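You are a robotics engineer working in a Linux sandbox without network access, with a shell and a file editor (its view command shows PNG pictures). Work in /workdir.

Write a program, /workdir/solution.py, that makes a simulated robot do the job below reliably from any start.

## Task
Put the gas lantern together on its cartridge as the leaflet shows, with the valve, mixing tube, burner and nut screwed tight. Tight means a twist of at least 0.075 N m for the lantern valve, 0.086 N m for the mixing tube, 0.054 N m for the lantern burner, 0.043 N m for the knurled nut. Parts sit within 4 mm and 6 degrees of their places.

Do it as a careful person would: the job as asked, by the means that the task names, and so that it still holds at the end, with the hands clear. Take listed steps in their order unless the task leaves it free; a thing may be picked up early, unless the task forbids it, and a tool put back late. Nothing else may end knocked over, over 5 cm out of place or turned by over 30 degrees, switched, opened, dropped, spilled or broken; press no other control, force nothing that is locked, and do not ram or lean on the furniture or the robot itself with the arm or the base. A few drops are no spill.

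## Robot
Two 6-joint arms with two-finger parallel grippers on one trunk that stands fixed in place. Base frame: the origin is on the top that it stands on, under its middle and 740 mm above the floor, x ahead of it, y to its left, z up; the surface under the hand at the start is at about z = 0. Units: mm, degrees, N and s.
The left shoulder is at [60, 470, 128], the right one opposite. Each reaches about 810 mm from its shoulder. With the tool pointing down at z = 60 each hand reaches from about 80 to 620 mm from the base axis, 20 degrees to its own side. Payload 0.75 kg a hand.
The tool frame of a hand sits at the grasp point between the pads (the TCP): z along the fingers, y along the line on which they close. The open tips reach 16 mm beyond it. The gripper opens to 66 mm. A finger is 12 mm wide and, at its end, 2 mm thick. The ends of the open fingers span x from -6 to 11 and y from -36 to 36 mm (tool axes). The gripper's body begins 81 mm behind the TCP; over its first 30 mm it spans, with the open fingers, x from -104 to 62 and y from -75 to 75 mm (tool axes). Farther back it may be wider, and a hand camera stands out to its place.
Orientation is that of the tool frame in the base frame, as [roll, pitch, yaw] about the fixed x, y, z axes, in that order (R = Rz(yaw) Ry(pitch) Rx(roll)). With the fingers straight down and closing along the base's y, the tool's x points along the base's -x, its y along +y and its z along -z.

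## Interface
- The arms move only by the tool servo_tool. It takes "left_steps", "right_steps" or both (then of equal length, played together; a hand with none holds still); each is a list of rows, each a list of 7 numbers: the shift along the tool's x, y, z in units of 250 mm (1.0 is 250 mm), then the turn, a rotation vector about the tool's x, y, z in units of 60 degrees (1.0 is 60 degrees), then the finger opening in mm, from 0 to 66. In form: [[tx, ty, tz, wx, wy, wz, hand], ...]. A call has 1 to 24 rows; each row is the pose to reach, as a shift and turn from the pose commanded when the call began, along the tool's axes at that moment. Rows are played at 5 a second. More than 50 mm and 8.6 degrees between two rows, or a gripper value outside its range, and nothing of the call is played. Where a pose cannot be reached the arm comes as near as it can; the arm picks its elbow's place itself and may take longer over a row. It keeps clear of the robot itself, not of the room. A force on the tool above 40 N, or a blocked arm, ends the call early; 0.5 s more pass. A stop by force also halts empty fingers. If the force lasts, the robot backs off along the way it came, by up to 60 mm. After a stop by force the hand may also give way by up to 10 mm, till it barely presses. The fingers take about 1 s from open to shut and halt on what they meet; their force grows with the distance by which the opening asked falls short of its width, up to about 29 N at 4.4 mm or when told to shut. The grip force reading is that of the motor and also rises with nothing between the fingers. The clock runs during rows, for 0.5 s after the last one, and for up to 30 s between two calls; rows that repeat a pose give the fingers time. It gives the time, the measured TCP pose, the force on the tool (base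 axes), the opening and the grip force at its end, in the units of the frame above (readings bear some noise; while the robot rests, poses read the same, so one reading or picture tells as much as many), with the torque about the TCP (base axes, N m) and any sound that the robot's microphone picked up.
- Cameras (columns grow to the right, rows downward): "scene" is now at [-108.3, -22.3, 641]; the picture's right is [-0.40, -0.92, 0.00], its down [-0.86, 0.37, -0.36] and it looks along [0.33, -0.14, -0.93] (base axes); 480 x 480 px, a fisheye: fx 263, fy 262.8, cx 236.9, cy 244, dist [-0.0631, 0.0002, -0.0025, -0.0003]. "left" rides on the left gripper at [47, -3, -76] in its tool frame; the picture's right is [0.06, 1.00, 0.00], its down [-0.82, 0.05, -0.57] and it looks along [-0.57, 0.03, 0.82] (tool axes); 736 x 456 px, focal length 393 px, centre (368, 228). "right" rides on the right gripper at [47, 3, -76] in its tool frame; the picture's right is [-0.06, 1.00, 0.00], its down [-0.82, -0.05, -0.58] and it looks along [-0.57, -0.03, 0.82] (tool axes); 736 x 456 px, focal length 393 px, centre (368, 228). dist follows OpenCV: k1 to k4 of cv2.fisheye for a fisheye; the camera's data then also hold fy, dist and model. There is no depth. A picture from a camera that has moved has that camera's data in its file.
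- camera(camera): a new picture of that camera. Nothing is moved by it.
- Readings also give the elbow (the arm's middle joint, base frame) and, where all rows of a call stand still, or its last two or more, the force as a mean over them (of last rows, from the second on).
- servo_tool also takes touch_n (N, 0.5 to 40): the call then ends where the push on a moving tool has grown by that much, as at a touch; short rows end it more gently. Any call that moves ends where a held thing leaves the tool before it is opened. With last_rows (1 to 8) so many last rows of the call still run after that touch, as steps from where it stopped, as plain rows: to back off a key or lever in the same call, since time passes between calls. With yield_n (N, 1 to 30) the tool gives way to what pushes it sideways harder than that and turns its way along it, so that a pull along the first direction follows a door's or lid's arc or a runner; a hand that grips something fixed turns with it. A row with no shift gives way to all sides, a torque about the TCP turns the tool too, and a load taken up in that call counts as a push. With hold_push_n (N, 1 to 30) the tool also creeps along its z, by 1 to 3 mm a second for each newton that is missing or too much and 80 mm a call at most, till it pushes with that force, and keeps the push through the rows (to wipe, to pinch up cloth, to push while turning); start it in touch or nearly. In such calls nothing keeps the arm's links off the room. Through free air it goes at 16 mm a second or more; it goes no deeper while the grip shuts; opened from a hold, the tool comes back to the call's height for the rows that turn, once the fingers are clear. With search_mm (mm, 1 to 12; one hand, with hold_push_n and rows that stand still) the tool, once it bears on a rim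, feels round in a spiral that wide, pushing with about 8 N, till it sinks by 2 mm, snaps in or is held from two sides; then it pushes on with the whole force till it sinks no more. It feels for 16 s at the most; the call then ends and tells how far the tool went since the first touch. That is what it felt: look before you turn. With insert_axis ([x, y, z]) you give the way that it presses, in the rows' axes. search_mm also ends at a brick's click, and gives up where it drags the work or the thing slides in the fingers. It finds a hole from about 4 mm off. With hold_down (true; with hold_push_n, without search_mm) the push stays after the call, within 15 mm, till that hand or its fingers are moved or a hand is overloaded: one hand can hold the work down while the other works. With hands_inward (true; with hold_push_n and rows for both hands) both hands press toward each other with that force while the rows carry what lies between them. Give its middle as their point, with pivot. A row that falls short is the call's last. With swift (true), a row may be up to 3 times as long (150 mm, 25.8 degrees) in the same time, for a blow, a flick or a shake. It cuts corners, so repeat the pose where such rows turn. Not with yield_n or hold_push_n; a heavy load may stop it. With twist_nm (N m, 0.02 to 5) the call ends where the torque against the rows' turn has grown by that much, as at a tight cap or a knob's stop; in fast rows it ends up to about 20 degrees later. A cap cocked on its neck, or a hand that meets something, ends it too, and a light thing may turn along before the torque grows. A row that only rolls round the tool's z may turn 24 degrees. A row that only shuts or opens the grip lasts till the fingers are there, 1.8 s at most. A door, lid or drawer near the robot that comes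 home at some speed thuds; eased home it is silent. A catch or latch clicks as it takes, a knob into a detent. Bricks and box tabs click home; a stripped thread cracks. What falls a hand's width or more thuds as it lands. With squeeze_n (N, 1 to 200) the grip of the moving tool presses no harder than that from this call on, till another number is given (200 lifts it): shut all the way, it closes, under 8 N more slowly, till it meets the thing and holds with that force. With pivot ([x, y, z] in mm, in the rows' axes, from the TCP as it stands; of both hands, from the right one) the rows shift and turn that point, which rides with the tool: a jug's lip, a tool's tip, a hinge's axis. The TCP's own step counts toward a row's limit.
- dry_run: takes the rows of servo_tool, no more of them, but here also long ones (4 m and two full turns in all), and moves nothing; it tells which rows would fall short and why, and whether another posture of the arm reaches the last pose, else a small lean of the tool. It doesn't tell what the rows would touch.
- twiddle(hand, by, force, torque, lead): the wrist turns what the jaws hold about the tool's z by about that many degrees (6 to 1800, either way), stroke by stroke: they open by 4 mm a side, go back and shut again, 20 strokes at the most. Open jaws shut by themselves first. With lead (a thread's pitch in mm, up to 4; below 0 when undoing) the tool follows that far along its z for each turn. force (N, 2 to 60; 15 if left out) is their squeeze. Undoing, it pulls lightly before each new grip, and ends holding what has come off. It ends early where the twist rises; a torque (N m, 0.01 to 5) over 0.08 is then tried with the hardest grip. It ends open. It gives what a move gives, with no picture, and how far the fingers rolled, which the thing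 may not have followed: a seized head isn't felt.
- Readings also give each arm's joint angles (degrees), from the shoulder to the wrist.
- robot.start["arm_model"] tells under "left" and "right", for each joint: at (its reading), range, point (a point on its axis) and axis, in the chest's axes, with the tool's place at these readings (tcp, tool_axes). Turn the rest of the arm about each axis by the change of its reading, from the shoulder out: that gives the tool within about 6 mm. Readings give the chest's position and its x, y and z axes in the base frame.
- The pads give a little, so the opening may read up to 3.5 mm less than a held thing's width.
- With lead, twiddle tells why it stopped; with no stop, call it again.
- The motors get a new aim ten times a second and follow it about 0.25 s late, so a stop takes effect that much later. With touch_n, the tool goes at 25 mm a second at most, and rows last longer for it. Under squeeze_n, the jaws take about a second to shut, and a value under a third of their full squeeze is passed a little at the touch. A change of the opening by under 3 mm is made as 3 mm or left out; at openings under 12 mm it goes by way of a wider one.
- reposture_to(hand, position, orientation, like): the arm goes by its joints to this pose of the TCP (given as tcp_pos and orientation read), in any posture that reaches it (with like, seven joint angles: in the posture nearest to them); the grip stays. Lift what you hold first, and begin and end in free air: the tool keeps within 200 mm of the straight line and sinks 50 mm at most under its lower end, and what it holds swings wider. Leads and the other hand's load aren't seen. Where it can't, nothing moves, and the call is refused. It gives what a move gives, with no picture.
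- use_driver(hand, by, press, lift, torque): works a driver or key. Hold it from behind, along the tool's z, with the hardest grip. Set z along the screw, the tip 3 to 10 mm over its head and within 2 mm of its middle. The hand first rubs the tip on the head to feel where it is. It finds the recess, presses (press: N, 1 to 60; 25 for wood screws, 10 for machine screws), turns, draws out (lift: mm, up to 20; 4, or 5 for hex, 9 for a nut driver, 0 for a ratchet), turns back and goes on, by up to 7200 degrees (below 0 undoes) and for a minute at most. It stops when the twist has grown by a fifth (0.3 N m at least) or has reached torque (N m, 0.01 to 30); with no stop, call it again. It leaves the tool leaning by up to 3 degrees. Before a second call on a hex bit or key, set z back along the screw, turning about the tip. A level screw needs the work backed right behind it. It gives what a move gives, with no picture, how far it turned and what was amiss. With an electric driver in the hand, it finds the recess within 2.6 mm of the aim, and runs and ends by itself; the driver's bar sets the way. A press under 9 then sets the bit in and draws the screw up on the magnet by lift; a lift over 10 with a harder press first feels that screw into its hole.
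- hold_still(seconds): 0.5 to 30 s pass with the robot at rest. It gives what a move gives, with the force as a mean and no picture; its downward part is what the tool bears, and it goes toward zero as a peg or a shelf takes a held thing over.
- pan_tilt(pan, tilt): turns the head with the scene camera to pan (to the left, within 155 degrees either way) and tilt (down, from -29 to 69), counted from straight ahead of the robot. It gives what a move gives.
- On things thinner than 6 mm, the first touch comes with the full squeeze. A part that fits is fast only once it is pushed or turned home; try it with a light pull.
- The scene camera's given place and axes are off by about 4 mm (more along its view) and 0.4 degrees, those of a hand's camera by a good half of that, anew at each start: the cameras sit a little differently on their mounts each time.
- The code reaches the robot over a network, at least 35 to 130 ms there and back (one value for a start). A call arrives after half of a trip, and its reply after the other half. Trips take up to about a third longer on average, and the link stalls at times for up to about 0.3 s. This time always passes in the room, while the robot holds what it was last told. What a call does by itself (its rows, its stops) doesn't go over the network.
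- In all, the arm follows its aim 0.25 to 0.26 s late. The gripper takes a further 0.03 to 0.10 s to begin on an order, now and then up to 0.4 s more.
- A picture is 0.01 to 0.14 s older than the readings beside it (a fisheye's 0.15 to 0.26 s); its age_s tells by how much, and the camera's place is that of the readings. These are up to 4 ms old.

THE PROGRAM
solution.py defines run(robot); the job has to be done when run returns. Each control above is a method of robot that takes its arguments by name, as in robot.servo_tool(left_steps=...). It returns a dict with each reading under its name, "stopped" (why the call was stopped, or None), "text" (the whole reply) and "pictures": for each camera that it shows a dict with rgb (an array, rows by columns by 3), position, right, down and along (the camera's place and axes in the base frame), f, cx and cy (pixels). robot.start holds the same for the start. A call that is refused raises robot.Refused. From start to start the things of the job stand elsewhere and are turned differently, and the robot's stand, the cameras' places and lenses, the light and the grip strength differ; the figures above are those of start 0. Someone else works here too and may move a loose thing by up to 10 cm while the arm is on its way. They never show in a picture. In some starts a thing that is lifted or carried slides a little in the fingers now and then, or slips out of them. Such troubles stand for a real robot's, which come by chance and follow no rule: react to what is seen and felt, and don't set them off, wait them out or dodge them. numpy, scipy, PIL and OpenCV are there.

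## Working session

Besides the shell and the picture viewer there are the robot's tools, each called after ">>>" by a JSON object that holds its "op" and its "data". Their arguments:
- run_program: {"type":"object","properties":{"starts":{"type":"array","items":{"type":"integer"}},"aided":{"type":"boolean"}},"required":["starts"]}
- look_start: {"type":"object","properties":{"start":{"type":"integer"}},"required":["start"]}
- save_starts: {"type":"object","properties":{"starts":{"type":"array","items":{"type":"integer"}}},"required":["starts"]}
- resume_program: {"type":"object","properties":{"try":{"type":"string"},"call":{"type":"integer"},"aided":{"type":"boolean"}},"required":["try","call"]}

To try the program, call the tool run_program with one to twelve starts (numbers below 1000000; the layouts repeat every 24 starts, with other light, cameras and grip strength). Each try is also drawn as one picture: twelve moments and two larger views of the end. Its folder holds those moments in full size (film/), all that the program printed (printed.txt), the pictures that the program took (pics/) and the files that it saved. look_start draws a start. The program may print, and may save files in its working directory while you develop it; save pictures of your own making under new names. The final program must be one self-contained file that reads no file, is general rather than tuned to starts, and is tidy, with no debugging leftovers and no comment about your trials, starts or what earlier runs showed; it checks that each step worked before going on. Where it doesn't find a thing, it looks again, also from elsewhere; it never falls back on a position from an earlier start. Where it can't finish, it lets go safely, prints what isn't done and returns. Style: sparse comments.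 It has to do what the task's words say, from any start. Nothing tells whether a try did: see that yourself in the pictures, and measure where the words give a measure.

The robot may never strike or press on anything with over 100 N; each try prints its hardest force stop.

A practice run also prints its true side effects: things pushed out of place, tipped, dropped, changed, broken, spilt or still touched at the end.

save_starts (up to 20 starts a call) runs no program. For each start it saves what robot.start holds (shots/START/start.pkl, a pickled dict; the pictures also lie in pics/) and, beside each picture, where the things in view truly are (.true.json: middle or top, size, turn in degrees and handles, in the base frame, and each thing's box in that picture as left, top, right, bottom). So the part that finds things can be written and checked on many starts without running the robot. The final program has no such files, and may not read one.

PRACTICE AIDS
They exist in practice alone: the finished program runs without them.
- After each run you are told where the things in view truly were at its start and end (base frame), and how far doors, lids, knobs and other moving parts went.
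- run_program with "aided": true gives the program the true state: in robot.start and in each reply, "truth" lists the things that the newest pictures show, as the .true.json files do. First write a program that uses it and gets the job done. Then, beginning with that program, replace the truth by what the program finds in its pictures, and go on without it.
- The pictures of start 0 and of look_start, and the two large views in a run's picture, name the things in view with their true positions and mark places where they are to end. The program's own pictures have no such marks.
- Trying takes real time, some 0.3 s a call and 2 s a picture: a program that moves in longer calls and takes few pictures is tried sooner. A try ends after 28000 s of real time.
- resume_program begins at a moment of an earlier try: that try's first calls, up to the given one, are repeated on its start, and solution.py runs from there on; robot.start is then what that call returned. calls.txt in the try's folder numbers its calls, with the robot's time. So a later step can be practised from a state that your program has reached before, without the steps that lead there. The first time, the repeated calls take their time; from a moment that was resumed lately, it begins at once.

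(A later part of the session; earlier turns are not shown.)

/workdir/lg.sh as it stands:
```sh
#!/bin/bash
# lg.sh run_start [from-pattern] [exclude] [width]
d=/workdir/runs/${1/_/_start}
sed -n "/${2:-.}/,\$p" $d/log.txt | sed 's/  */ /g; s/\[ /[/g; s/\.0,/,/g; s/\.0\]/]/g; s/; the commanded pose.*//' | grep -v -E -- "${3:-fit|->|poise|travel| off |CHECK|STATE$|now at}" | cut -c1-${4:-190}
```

```bash
cd /workdir; for s in 4 12 1; do echo "== $s"; ./lg.sh 026_$s . "fit|->|poise|travel| off |CHECK|STATE$|now at|closed|stroke|torque grew|vantage [0-9-]" 150 | sed -E 's/lag1 [-0-9.]+ //; s/q6 [-0-9.]+ //; s/Mz [-0-9.]+ //; s/ T\(.*//' | awk '{printf "%s | ", $0; if ($2=="inspect") print ""}'; echo; done
```

```text
== 4
[42] plan valve 31.4 left [30. -98.72 -76.11]  | [58] held True [21.24 -0.17 45.67] [-30.38 0.22] width 15.0 | [60] vantage True True foot [61.94 132.14 107.18] w 15.0 in [21.26 -0.21 45.63] [-30.37 0.26] | [68] gate foot [0.13 0.94 89.57] w 15.0 | [70] rests foot [0.06 0.43 89.31] w 15.0 | [135] twists True [149.84 129.73 132.13] lag 1.19 foot [-0.92 -0.84 85.69] w 15.0 | [139] inspect [0.32 0.24 0.06] [0.14 -0.09] | 
[139] plan jet 37.9 left [15. 331.59 -76.59]  | [155] held True [4.14 0.05 29.25] [-14.07 -0.01] width 11.0 | [157] vantage True True foot [-30.5 -0.19 141.69] w 11.0 in [4.01 0.06 29.63] [-14.16 -0.01] | [164] gate foot [0.13 -0.98 126.93] w 11.0 | [171] gate foot [-0.04 -1.03 122.2 ] w 11.0 | [173] rests foot [0.28 -0.96 119.02] w 11.0 | [177] inspect [0.01 -0.07 -0.61] [0.09 -0.13] | 
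[177] plan seat 43.7 left [0. -87.48 -76.59]  | [191] held True [1.67 -40.49 25.13] [0.3 0.07] width 1.5 | [193] vantage True True foot [-67. -3.13 152.68] w 1.5 in [1.73 -40.43 25.09] [0.23 -0.04] | [201] gate foot [0.15 -0.99 134. ] w 1.5 | [206] gate foot [0.15 0.59 121.89] w 1.5 | [208] rests foot [0.09 0.31 116.24] w 1.8 | [212] inspect [-0.05 0.06 0.03] [0.02 0.05] | 
[212] plan tube 42.9 left [0. -69.15 -76.57]  | [226] held True [1.96 -0.05 25.97] [-0.13 0.08] width 27.0 | [228] vantage True True foot [-37.69 -2.65 157.65] w 27.0 in [2.02 -0.04 25.91] [-0.16 0.05] | [234] gate foot [0.33 -1.56 133.16] w 27.0 | [240] gate foot [-0.29 0.13 122.56] w 27.0 | [242] rests foot [-0.27 -0.25 122.48] w 27.0 | [294] twists True [78.58 159.22 146.28] lag -1.61 foot [0.03 -0.27 118.77] w 27.0 | [298] inspect [0.13 -0.2 0.18] [0.04 0.18] | 
[298] plan burner 40.5 left [0. 12.27 -76.65]  | [302] TROUBLE burner it is not where it was < assemble mount take straddle w [39, 30] | [303] truth | [307] plan burner 40.5 left [0. 12.26 -76.66]  | [322] held True [-0.38 0.09 21.67] [0.06 -0.19] width 23.0 | [324] vantage True True foot [-35.44 -3.82 188. ] w 23.0 in [-0.32 0.1 21.61] [0. -0.2] | [332] gate foot [0.13 -0.65 168.54] w 23.0 | [334] rests foot [0.12 -0.5 168.39] w 23.0 | [386] twists True [84.78 82.04 89.27] lag -0.82 foot [-0.38 -0.6 165.77] w 23.0 | [390] inspect [-0.06 0.08 -0.09] [0.03 0.19] | 
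[390] plan mantle 40.5 left [15. -73.92 -76.69]  | [405] held True [5.22 -0.03 27.92] [-15.42 0.13] width 27.8 | [407] vantage True True foot [-9.64 38.51 273.8 ] w 27.8 in [5.24 -0.06 27.94] [-15.5 0.17] | [415] gate foot [0.14 -1.49 252.17] w 27.8 | [419] rests foot [-0.14 0.08 182.81] w 27.8 | [423] inspect [0.03 -0.05 -0.23] [-0.06 -0.25] | 
[423] plan guard 29.4 left [45. -88.83 -76.66]  | [437] held True [51.83 -35.69 59.47] [-44.14 -0.2 ] width 3.2 | [440] vantage True True foot [-38.38 165.4 272.5 ] w 3.0 in [52.03 -34.93 59.83] [-44.02 -0.8 ] | [449] gate foot [0.33 -0.58 122.28] w 3.0 | [455] gate foot [-0.43 0.61 119.27] w 3.0 | [457] rests foot [-0.24 -0.05 119.14] w 3.0 | [461] inspect [-0.43 -0.48 0.36] [0.03 -0.07] | 
[461] plan globe 33.0 right [30. 42.3 76.84]  | [476] held True [41.25 -0.52 87.42] [-30.4 -0.5] width 59.2 | [478] vantage True True foot [-22.63 -94.03 273.87] w 59.2 in [38.21 1.54 89.52] [-28.13 -1.98] | [485] gate foot [-1.12 0.05 186.95] w 59.2 | [492] gate foot [0.08 1.87 183.61] w 59.0 | [499] gate foot [-0.09 1.75 123.04] w 59.0 | [505] gate foot [0.62 1.54 123.11] w 59.0 | [511] gate foot [1.77 1.94 122.49] w 59.0 | [517] gate foot [-2.05 1.51 123.77] w 59.0 | [524] gate foot [1.75 1.02 122.72] w 59.0 | [528] gate foot [-1. -1.27 123.42] w 59.0 | [532] gate foot [-0.32 2.8 123.11] w 59.0 | [539] gate foot [1.25 -1.92 123.29] w 59.0 | [546] gate foot [2.12 3.15 120.42] w 59.0 | [548] rests foot [1.98 3.05 117.83] w 59.0 | [552] inspect [-0.17 0.33 -0.01] [0.13 -0.04] | 
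[552] plan shield 40.7 right [15. 75.83 76.8 ]  | [567] held True [4.04 -0.06 22.75] [-14.96 0.53] width 20.5 | [569] vantage True True foot [52.32 -23.11 274.73] w 20.5 in [4.07 -0.06 22.7 ] [-15. 0.61] | [575] gate foot [0.06 2.19 251.49] w 20.5 | [579] rests foot [0.39 0.14 219.18] w 20.5 | [583] inspect [0.57 -0.04 0.38] [-0.02 -0. ] | 
[583] plan hood 40.7 right [15. 75.73 76.84]  | [597] held True [6.02 -0.05 31.38] [-14.86 0.23] width 34.0 | [600] vantage True True foot [107.59 -46.36 273.53] w 34.0 in [6.03 -0.04 31.38] [-14.86 0.2 ] | [608] gate foot [0.46 1.89 250.69] w 34.0 | [612] rests foot [-0.11 -0.26 224.14] w 34.0 | [616] inspect [0. -0.15 -0.25] [-0.08 -0.2 ] | 
[616] plan nut 34.7 right [15. 89.18 76.82]  | [629] held True [2.02 0.02 19.93] [-14.66 -0.1 ] width 25.0 | [631] vantage True True foot [37.44 -73.74 271.52] w 25.0 in [2.04 0.01 19.92] [-14.72 0.01] | [636] gate foot [-0.03 1.72 255.64] w 25.0 | [638] rests foot [-0.11 1.1 255.53] w 25.0 | [754] twists True [93.5 54.14 107.76] lag -1.16 foot [-0.45 0.05 249.99] w 24.8 | [758] inspect [-0.27 0.49 0.74] [-0.28 0.37] | 
[760] END [] cpu 103.8578737 | 
== 12
[60] STATE globe MISSING | [60] plan valve 43.7 left [0. -95.01 -76.75]  | [77] held True [0.23 0.01 48.4 ] [0.01 -0.02] width 15.2 | [79] vantage True True foot [-9.1 40.45 109.13] w 15.2 in [0.25 0.02 48.41] [-0. -0.06] | [86] gate foot [-0.25 0.44 89.37] w 15.2 | [88] rests foot [-0.08 -0.02 89.26] w 15.2 | [139] twists True [55.82 122.88 82.16] lag -0.51 foot [1.14 0.17 85.14] w 14.9 | [143] inspect [0.15 0.19 -0.28] [0.13 0.06] | 
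[168] STATE globe MISSING | [168] plan jet 42.0 left [0. 327.46 -76.76]  | [183] held True [-0.17 0.08 27.36] [0.57 -0.17] width 11.2 | [185] vantage True True foot [30.31 13.05 143.57] w 11.2 in [-0.3 0.06 27.68] [0.43 -0.12] | [193] gate foot [0.03 0.61 121.05] w 11.2 | [195] rests foot [0.1 -0.46 118.83] w 11.2 | [199] inspect [0.14 -0.05 -0.99] [0.2 -0.09] | 
[225] STATE globe MISSING | [225] plan seat 43.7 left [0. -89.26 -76.74]  | [240] held True [4.17 -40.55 26.25] [-0.22 0.1 ] width 1.8 | [242] vantage True True foot [-65.28 -4.44 156.53] w 1.8 in [4.21 -40.43 26.28] [-0.21 -0.23] | [248] gate foot [0.32 0.07 134.17] w 1.8 | [254] gate foot [-0.33 -0.23 119.7 ] w 1.8 | [256] rests foot [-0.21 -0.21 116.06] w 1.8 | [260] inspect [-0.15 -0.24 0.3 ] [0.12 -0.09] | 
[285] STATE globe MISSING | [285] plan tube 43.7 left [0. -53.82 -76.75]  | [301] held True [0.75 0.01 24.66] [-0.04 -0.06] width 26.9 | [303] vantage True True foot [-19.11 80.74 156.44] w 26.9 in [0.87 -0.01 24.59] [-0.08 -0.04] | [310] gate foot [0.53 -1.03 134.79] w 26.9 | [314] gate foot [0.42 0.57 122.55] w 26.6 | [316] rests foot [-0.01 0.95 122.39] w 26.5 | [365] twists True [183.81 207.02 185.52] lag -1.72 foot [0.31 -0. 118.6 ] w 26.8 | [369] inspect [0.05 -0.12 -0.09] [0.07 0.16] | 
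[381] plan burner 43.7 left [0. -47.31 -76.75]  | [397] held True [-0.51 -0.04 21.94] [0.04 -0.04] width 23.2 | [399] vantage True True foot [-34.64 -1.72 186.75] w 23.2 in [-0.6 -0.03 22.32] [0.06 -0.04] | [406] gate foot [0.11 0.32 168.66] w 23.2 | [408] rests foot [0.2 -0.02 168.62] w 23.2 | [456] twists True [54.01 70.27 78.3 ] lag -0.98 foot [0.88 -0.24 164.65] w 22.9 | [478] twists True [76.57 74.46 55.22] lag -1.23 foot [0.1 -0.26 165.66] w 22.9 | [500] twists True [54.31 46.63 101.95] lag -1.39 foot [-0.01 -0.8 165.26] w 22.9 | [504] inspect [0.11 0.08 0.51] [0. -0.23] | 
[504] plan mantle 40.4 left [15. -77.64 -76.78]  | [519] held True [4.31 0.01 26.36] [-14.94 -0.01] width 27.7 | [521] vantage True True foot [-7.53 37.56 274.04] w 27.7 in [4.29 -0.01 26.41] [-14.98 0.01] | [529] gate foot [0.42 -2.68 250.03] w 27.8 | [533] rests foot [0.19 -0.16 182.92] w 27.8 | [537] inspect [-0.11 0.03 -0.89] [-0.03 -0.31] | 
[537] plan guard 28.0 left [45. -80.1 -76.81]  | [552] held True [53.58 -37.4 59.47] [-45.63 1.14] width 3.1 | [555] vantage True True foot [-39.08 163.17 276.08] w 3.1 in [53.53 -37.56 59.36] [-45.63 1.27] | [565] gate foot [0.4 -0.94 124.04] w 3.1 | [571] gate foot [0.61 -0.48 119.01] w 3.1 | [573] rests foot [0.05 -0.28 119.02] w 3.1 | [577] inspect [-0.51 -0.5 0.18] [-0.03 -0.02] | 
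[577] plan globe 36.7 right [30. 43.62 76.99]  | [593] held True [42.1 -0.27 85.09] [-29.41 0.16] width 59.3 | [595] vantage True True foot [-21.52 -100.65 272.46] w 59.3 in [43.59 -0.32 84.04] [-30.37 0.15] | [603] gate foot [0.43 0.95 180.92] w 59.3 | [610] gate foot [-0.16 0.41 119.12] w 59.3 | [612] rests foot [-0.09 0.54 119.21] w 59.2 | [616] inspect [-0.16 0.8 0.01] [-0.28 -0.36] | 
[616] plan shield 40.0 right [15. 89.09 76.96]  | [630] held True [2.94 0.02 21.64] [-14.68 0.25] width 20.8 | [632] vantage True True foot [53.83 -23.9 272.46] w 20.8 in [2.96 0.01 21.62] [-14.68 0.27] | [637] gate foot [0.83 2.67 252.01] w 20.8 | [641] rests foot [0.43 -0.14 219.5 ] w 20.8 | [645] inspect [0.2 0.14 0.64] [-0.07 0.08] | 
[645] plan hood 32.7 right [15. 227.32 76.97]  | [658] held True [5.62 0.02 31.18] [-14.75 0.01] width 35.0 | [661] vantage True True foot [107.4 -46.14 269.77] w 35.0 in [5.64 0.01 31.21] [-14.81 0.04] | [669] gate foot [-0.06 2.69 249.32] w 35.0 | [673] rests foot [0.34 -0.58 223.98] w 35.0 | [677] inspect [0.3 -0.11 -0.57] [-0.13 -0.16] | 
[677] plan nut 10.8 right [30. 108.07 76.95]  | [690] held True [4.78 0.05 20.9 ] [-30.18 -0.21] width 24.8 | [692] vantage True True foot [-19.5 -83.9 271.02] w 24.8 in [4.93 -0.06 20.84] [-30.43 -0.03] | [700] gate foot [0.04 1.04 255.26] w 24.8 | [702] rests foot [-0.04 0.85 255.4 ] w 24.8 | [816] twists True [49.63 58.67 97.36] lag -1.40 foot [-0.53 -0.6 248.98] w 24.2 | [820] inspect [0.27 0.57 1.29] [-0.04 0.28] | 
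[822] END [] cpu 104.416713205 | 
== 1
[41] plan valve 43.4 left [0. -84.03 -77.2 ]  | [57] held True [-1.15 0.14 48.48] [0.09 -0.25] width 15.2 | [59] vantage True True foot [-30.93 25.56 107.99] w 15.2 in [-1.15 0.15 48.54] [0.06 -0.28] | [65] gate foot [-0.28 1.15 89.33] w 15.2 | [67] rests foot [0.13 0. 89.09] w 15.2 | [117] twists True [42.71 101.27 129.58] lag -1.09 foot [0.16 0.59 85.59] w 14.8 | [121] inspect [-0.01 -0.01 -0.16] [0.01 -0.01] | 
[121] plan jet 38.4 left [15. 294.36 -77.24]  | [135] held True [4.55 0.01 27.66] [-14.2 0.15] width 11.4 | [137] vantage True True foot [-30.62 -0.52 142.27] w 11.4 in [4.33 0.05 28.11] [-14.17 0.08] | [143] gate foot [0.18 -0.77 126.82] w 11.4 | [149] gate foot [0.14 -0.98 126.67] w 11.4 | [153] gate foot [1.31 -0.83 127.01] w 11.4 | [157] gate foot [-1.58 -0.18 128.17] w 11.4 | [164] gate foot [0.71 -0.24 127.43] w 11.4 | [168] gate foot [0.28 -1.79 125.06] w 11.4 | [174] gate foot [-0.68 0.74 128.13] w 11.4 | [181] gate foot [0.58 -1.58 120.71] w 11.4 | [183] rests foot [0.45 -1.58 118.19] w 11.4 | [187] inspect [-0.11 -0.23 -0.28] [-0.07 -0.4 ] | 
[187] plan seat 43.4 left [0. -82.92 -77.22]  | [202] held True [1.51 -40.23 26.1 ] [0.27 -0.93] width 0.8 | [204] vantage True True foot [-65.7 -2.92 155.36] w 0.8 in [1.57 -40.15 26.15] [0.15 -1.16] | [212] gate foot [0.24 0.03 135.4 ] w 0.8 | [218] gate foot [0.42 -0.9 123.42] w 0.8 | [220] rests foot [0.47 -0.68 116.32] w 0.8 | [224] inspect [-0.26 -0.54 0.31] [-0.01 -0.07] | 
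[224] plan tube 42.6 left [0. -71.04 -77.12]  | [239] held True [0.06 0.03 24.76] [0.07 -0.22] width 27.0 | [241] vantage True True foot [37.11 15.32 155.26] w 27.0 in [0.12 0.04 24.8 ] [-0.05 -0.25] | [249] gate foot [0.29 -0.2 135.15] w 27.0 | [254] gate foot [0.16 -0.15 123.35] w 27.0 | [256] rests foot [-0.07 -0.12 122.27] w 27.0 | [309] twists True [107.91 130.45 117.55] lag -1.14 foot [1.35 0.97 118.43] w 26.6 | [313] inspect [-0.24 -0.59 0.17] [-0.05 -0.02] | 
[313] plan burner 43.4 left [0. -42.52 -76.94]  | [326] held True [0.43 0.02 22.86] [-0.45 -0.23] width 23.2 | [328] vantage True True foot [-37.32 -3.16 189.44] w 23.2 in [0.46 0.06 23.08] [-0.64 -0.25] | [333] gate foot [-0.16 -0.49 168.11] w 23.2 | [335] rests foot [-0.07 -0.67 167.88] w 23.2 | [382] twists True [83.19 135.46 109.37] lag -1.39 foot [-0.16 -0.43 165.04] w 22.8 | [386] inspect [-0.33 -0.36 -0.06] [0.01 -0.02] | 
[386] plan mantle 40.3 left [15. -56.63 -76.87]  | [402] held True [4.78 -0.17 27.39] [-15.04 0.32] width 27.4 | [404] vantage True True foot [-7.7 38.09 272.58] w 27.4 in [4.77 -0.03 27.53] [-15.17 0.12] | [410] gate foot [0.45 -1.79 252.26] w 27.4 | [414] rests foot [-0.69 -0.83 183.6 ] w 27.4 | [418] inspect [-0.67 -0.4 -0.02] [-0.18 -0.55] | 
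[418] plan guard 24.5 right [45. 29.11 77.13]  | [435] held True [52.74 -36.18 56.43] [-44.91 0.54] width 2.7 | [437] vantage True True foot [-37.65 -165.32 272.61] w 2.7 in [52.77 -36.05 56.3 ] [-44.89 0.48] | [446] gate foot [0.02 -0.62 123.94] w 2.7 | [452] gate foot [0.52 1.61 121.05] w 2.7 | [454] rests foot [0.25 1.57 119.05] w 2.7 | [458] inspect [-0.28 1.27 0.53] [-0.03 0.02] | 
[458] plan globe 37.4 right [30. 51.35 77.11]  | [471] held True [42.77 -1.29 84.48] [-33.75 -0.22] width 59.3 | [473] vantage True True foot [-23.18 -94.61 273.81] w 59.3 in [39.94 -0.62 87.85] [-30.68 -0.39] | [482] gate foot [1.02 1.91 179.73] w 59.3 | [487] gate foot [0.72 0.64 123.65] w 59.3 | [494] gate foot [-0.37 0.36 123.32] w 59.3 | [501] gate foot [1.45 0.51 123.35] w 59.3 | [506] gate foot [-2.38 0.49 123.74] w 59.3 | [511] gate foot [0.26 2.48 123.13] w 59.3 | [518] gate foot [-1.04 -0.86 123.37] w 59.3 | [524] gate foot [-1.45 1.79 123.73] w 59.3 | [531] gate foot [0.41 -0.69 123.65] w 59.3 | [537] gate foot [2.38 3.07 119.5 ] w 59.3 | [539] rests foot [2.1 2.27 117.61] w 59.3 | [543] inspect [0.42 -1.3 0.61] [-0.29 0.07] | 
[543] plan shield 40.5 right [15. 79.09 77.21]  | [558] held True [2.6 0.02 22.54] [-14.59 0. ] width 20.5 | [560] vantage True True foot [53.79 -24.17 273.65] w 20.5 in [2.61 0.03 22.52] [-14.63 0.17] | [568] gate foot [-0.23 1.19 253.43] w 20.5 | [572] rests foot [-0.11 0.01 219.3 ] w 20.5 | [576] inspect [0.18 0.08 0.68] [-0.14 -0. ] | 
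[576] plan hood 40.5 right [15. 107.12 77.21]  | [591] held True [6.56 -0.07 31.9 ] [-15.06 0.22] width 34.6 | [594] vantage True True foot [109.4 -47.76 274.84] w 34.6 in [6.55 -0.06 31.93] [-15.07 0.22] | [599] gate foot [0.58 2.33 251.76] w 34.2 | [603] rests foot [0.18 -0.7 224.2 ] w 34.2 | [607] inspect [0.16 -0.2 -0.67] [-0.16 -0.15] | 
[607] plan nut 34.5 right [15. 101.37 77.26]  | [619] held True [2.98 0.08 20.54] [-14.8 -0.47] width 25.1 | [621] vantage True True foot [-68.08 -52.94 274.07] w 25.1 in [3.01 0.07 20.45] [-14.85 -0.48] | [628] gate foot [-0.13 1.58 255.86] w 25.1 | [630] rests foot [0.19 -1.39 255.61] w 25.1 | [746] twists True [73.33 146.99 166.82] lag -1.46 foot [0.66 -0.98 249.62] w 24.7 | [750] inspect [-0.12 0.07 1.62] [-0.3 0.26] | 
[752] END [] cpu 99.428526845 | 
```

View /workdir/runs/026_start1/film.png

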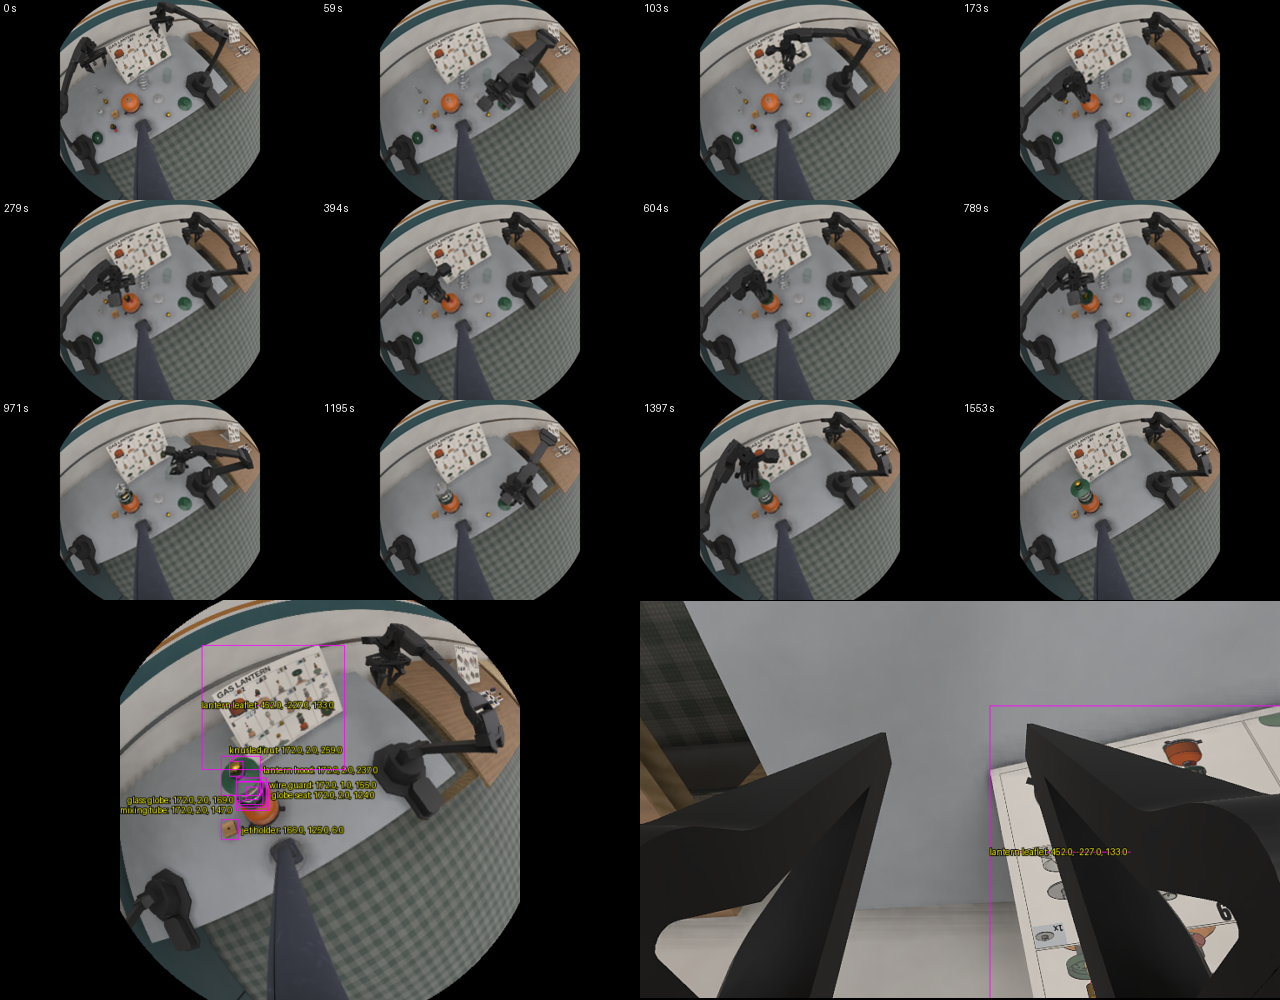

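```bash
cd /workdir; for s in 4 12 1; do echo "== $s"; ./lg.sh 026_$s . "xxx" 250 | grep -E "now at|inspect|twists" | sed -E 's/foot.*//; s/\[[^]]*\] T\(/T(/; s/\[[^]]*\] T\(/T(/; s/ t0 @[0-9]+//g; s/z\[0, 95\] //' | grep -B2 -A2 twists | grep -v '^--' | cut -c1-110 | awk '{printf "%s | ", $0; if ($2=="inspect") print ""}'; done; echo; ./lg.sh 026_12 . "xx" | grep "fit globe" | sed 's/fit globe score//; s/share//; s/([0-9.]*s)//' | tr '\n' ';' | cut -c1-1800; echo; ./lg.sh 026_4 "plan burner" "poise" | head -24
```

```text
== 4
[105] now at T([162, 10] z[88, 132] y-146.0) T([176, 2] y-93.0) | [116] now at T([158, 5] z[87, 131] y-104.0) T([176, 2] y-94.0) | [135] twists True [149.84 129.73 132.13] lag 1.19  | [139] inspect T([162, -6] z[86, 130] y-30.0) T([175, 2] y-93.0) | 
[177] inspect T([166, 2] z[120, 141] y-167.0) T([175, 2] y-93.0) | 
[261] now at T([166, 2] z[121, 176] y174.0) T([174, 2] y-92.0) | [274] now at T([166, 3] z[120, 175] y-145.0) T([174, 3] y-92.0) | [294] twists True [78.58 159.22 146.28] lag -1.61  | [298] inspect T([166, 3] z[119, 174] y-88.0) T([174, 3] y-91.0) | 
[340] now at T([166, 3] z[168, 262] y55.0) T([174, 3] y-91.0) | [353] now at T([166, 3] z[167, 261] y96.0) T([174, 3] y-91.0) | [365] now at T([166, 3] z[166, 260] y140.0) T([174, 3] y-91.0) | [386] twists True [84.78 82.04 89.27] lag -0.82  | [390] inspect T([166, 2] z[165, 259] y-164.0) T([174, 2] y-90.0) | 
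[423] inspect T([166, 2] z[184, 214] y-77.0) T([174, 2] y-90.0) | 
[723] now at T([167, 3] z[251, 271] y-61.0) T([176, 3] y-90.0) | [736] now at T([168, 3] z[250, 270] y-19.0) T([176, 3] y-90.0) | [754] twists True [93.5 54.14 107.76] lag -1.16  | [758] inspect T([168, 4] z[249, 269] y-142.0) T([176, 3] y-90.0) | 
== 12
[105] now at T([166, 9] z[88, 132] y-153.0) T([178, 0] y-90.0) | [118] now at T([161, 4] z[87, 131] y-112.0) T([178, 0] y-90.0) | [139] twists True [55.82 122.88 82.16] lag -0.51  | [143] inspect T([163, -7] z[86, 130] y-41.0) T([178, 0] y-90.0) | 
[199] inspect T([170, 0] z[120, 141] y-167.0) T([178, 0] y-90.0) | 
[334] now at T([170, 0] z[121, 176] y129.0) T([178, 0] y-90.0) | [346] now at T([170, 0] z[120, 175] y176.0) T([178, 0] y-90.0) | [365] twists True [183.81 207.02 185.52] lag -1.72  | [369] inspect T([170, 0] z[119, 174] y-145.0) T([178, 0] y-89.0) | 
[414] now at T([170, 0] z[168, 262] y104.0) T([178, 0] y-90.0) | [426] now at T([170, 0] z[167, 261] y146.0) T([178, 0] y-90.0) | [437] now at T([170, -1] z[166, 260] y-171.0) T([179, -1] y-90.0) | [456] twists True [54.01 70.27 78.3 ] lag -0.98  | [460] now at T([170, -1] z[165, 259] y-105.0) T([179, -1] y-90.0) | [478] twists True [76.57 74.46 55.22] lag -1.23  | [482] now at T([170, -1] z[165, 259] y-107.0) T([178, -1] y-89.0) | [500] twists True [54.31 46.63 101.95] lag -1.39  | [504] inspect T([170, -1] z[165, 259] y-108.0) T([178, -1] y-89.0) | 
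[537] inspect T([169, 0] z[184, 214] y-108.0) T([178, -1] y-89.0) | 
[787] now at T([170, -1] z[251, 271] y-62.0) T([179, -1] y-90.0) | [798] now at T([170, -1] z[250, 270] y-20.0) T([179, -1] y-90.0) | [816] twists True [49.63 58.67 97.36] lag -1.40  | [820] inspect T([170, -2] z[249, 269] y-123.0) T([178, -2] y-89.0) | 
== 1
[87] now at T([170, 10] z[88, 132] y-179.0) T([179, 0] y-90.0) | [98] now at T([163, 7] z[87, 131] y-136.0) T([178, 0] y-90.0) | [117] twists True [42.71 101.27 129.58] lag -1.09  | [121] inspect T([161, -4] z[86, 130] y-64.0) T([178, 0] y-90.0) | 
[187] inspect T([170, 0] z[120, 141] y-107.0) T([178, 0] y-90.0) | 
[275] now at T([170, 0] z[121, 176] y-174.0) T([178, 0] y-90.0) | [289] now at T([170, 0] z[120, 175] y-130.0) T([178, 0] y-90.0) | [309] twists True [107.91 130.45 117.55] lag -1.14  | [313] inspect T([171, 2] z[119, 174] y-75.0) T([180, 2] y-88.0) | 
[341] now at T([171, 2] z[168, 262] y85.0) T([180, 2] y-89.0) | [352] now at T([171, 2] z[167, 261] y127.0) T([180, 2] y-89.0) | [363] now at T([171, 2] z[166, 260] y170.0) T([180, 2] y-89.0) | [382] twists True [83.19 135.46 109.37] lag -1.39  | [386] inspect T([171, 2] z[165, 259] y-123.0) T([180, 2] y-89.0) | 
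[418] inspect T([171, 2] z[184, 214] y-117.0) T([180, 2] y-89.0) | 
[716] now at T([172, 2] z[251, 271] y-57.0) T([181, 2] y-90.0) | [730] now at T([172, 2] z[250, 270] y-14.0) T([181, 2] y-90.0) | [746] twists True [73.33 146.99 166.82] lag -1.46  | [750] inspect T([172, 2] z[249, 269] y-142.0) T([180, 2] y-90.0) | 

[40]  0.30 n 301  1.00 d 296 ;[42]  0.32 n 302  1.00 d 295 ;[44]  0.25 n 290  0.96 d 286 ;[47]  0.36 n 261  0.84 d 294 ;[49]  0.22 n 330  1.00 d 286 ;[53]  0.33 n 282  1.00 d 320 ;[55]  0.36 n 302  1.00 d 296 ;[60]  0.17 n 326  1.00 d 288 ;[148]  0.32 n 303  1.00 d 297 ;[150]  0.31 n 301  1.00 d 297 ;[152]  0.20 n 296  1.00 d 283 ;[154]  0.22 n 329  1.00 d 287 ;[158]  0.31 n 289  1.00 d 318 ;[162]  0.17 n 301  1.00 d 300 ;[165]  0.17 n 318  1.00 d 296 ;[168]  0.36 n 254  0.84 d 297 ;[203]  0.30 n 305  1.00 d 296 ;[205]  0.30 n 301  1.00 d 296 ;[207]  0.22 n 305  1.00 d 291 ;[210]  0.36 n 257  0.83 d 296 ;[214]  0.32 n 290  1.00 d 317 ;[218]  0.20 n 329  1.00 d 287 ;[220]  0.19 n 294  1.00 d 306 ;[225]  0.35 n 293  1.00 d 306 ;[264]  0.31 n 298  1.00 d 297 ;[266]  0.31 n 303  1.00 d 295 ;[268]  0.20 n 304  1.00 d 289 ;[271]  0.12 n 302  1.00 d 299 ;[275]  0.35 n 300  1.00 d 305 ;[279]  0.20 n 318  1.00 d 296 ;[281]  0.37 n 258  0.85 d 297 ;[285]  0.30 n 281  1.00 d 328 ;[374]  0.30 n 298  1.00 d 298 ;[376]  0.30 n 299  1.00 d 297 ;[378]  0.25 n 300  0.98 d 287 ;[381]  0.37 n 256  0.84 d 295 ;[580]  0.36 n 263  0.57 d 222 ;[580]  0.36 n 263  0.57 d 222 ;[582]  0.33 n 341  0.57 d 181 ;[582]  0.33 n 341  0.57 d 181 ;[593]  0.33 n 392  0.56 d 158 ;[595]  0.40 n 387  0.55 d 156 ;[599]  0.39 n 376  0.54 d 156 ;[616]  0.30 n 316  0.81 d 201 ;

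[298] plan burner 40.5 left [0. 12.27 -76.65] 
[298] travel spare 0 via 1
[301] fit burner score 0.41 n 143 share 1.00 d 241 (0.1s)
[301] fit burner score 0.42 n 143 share 1.00 d 241 (0.0s)
[302] TROUBLE burner it is not where it was < assemble mount take straddle w [39, 30]
[303] truth T([324, 174] z[0, 94] y-69.0 t0 @303) T([174, 3] z[0, 95] y-91.0 t0 @303)
[303] travel spare 73 via 0
[305] travel spare 49 via 0
[307] fit holder score 0.67 n 141 share 0.99 d 294 (0.1s)
[307] -> holder True surprise 0.5 moved [-0.04 0.12 -0.05] [0.01 0.01 -0. ]
[307] fit burner score 0.62 n 135 share 1.00 d 291 (4.8s)
[307] fit burner score 0.62 n 135 share 1.00 d 291 (0.0s)
[307] -> burner True surprise 0.0 moved [-0.04 0.02 -0.01] [0. 0.02 -0. ]
[307] STATE
[307] plan burner 40.5 left [0. 12.26 -76.66] 
[307] travel spare 13 via 0
[309] fit burner score 0.44 n 146 share 1.00 d 241 (0.1s)
[309] fit burner score 0.45 n 148 share 1.00 d 241 (0.0s)
[309] -> burner True surprise 0.6 moved [-0.09 -0.14 -0.03] [-0.03 0.05 -0. ]
[311] fit burner score 0.48 n 195 share 1.00 d 204 (0.1s)
[311] fit burner score 0.48 n 194 share 1.00 d 204 (0.0s)
[311] -> burner True surprise 0.3 moved [0.06 -0.03 0. ] [-0.02 0.01 -0. ]
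[319] closed [-0.01 -0.46 0.07] width 23.0
[322] fit burner score 0.77 n 283 share 0.58 d 110 (0.3s)
```

```bash
cd /workdir && ls && wc -l src/* && cat build.sh && ls runs | tail -20
```

```text
__pycache__
build.sh
dev
lg.sh
mont.py
pics
runs
shots
solution.py
src
src_v1
src_v2
start0
  243 src/a_geom.py
  272 src/b_vision.py
  234 src/c_arm.py
  407 src/d_cell.py
  480 src/e_job.py
   90 src/z_debug.py
 1726 total
#!/bin/bash
cd /workdir; cat src/[a-y]_*.py "$@" > solution.py; python3 -m py_compile solution.py
019_start0
020_start0
021_start0
021_start21
022_start0
022_start21
023_start1
023_start10
023_start12
023_start2
023_start21
023_start4
024_start3
024_start7
025_start1
025_start12
025_start4
026_start1
026_start12
026_start4
```

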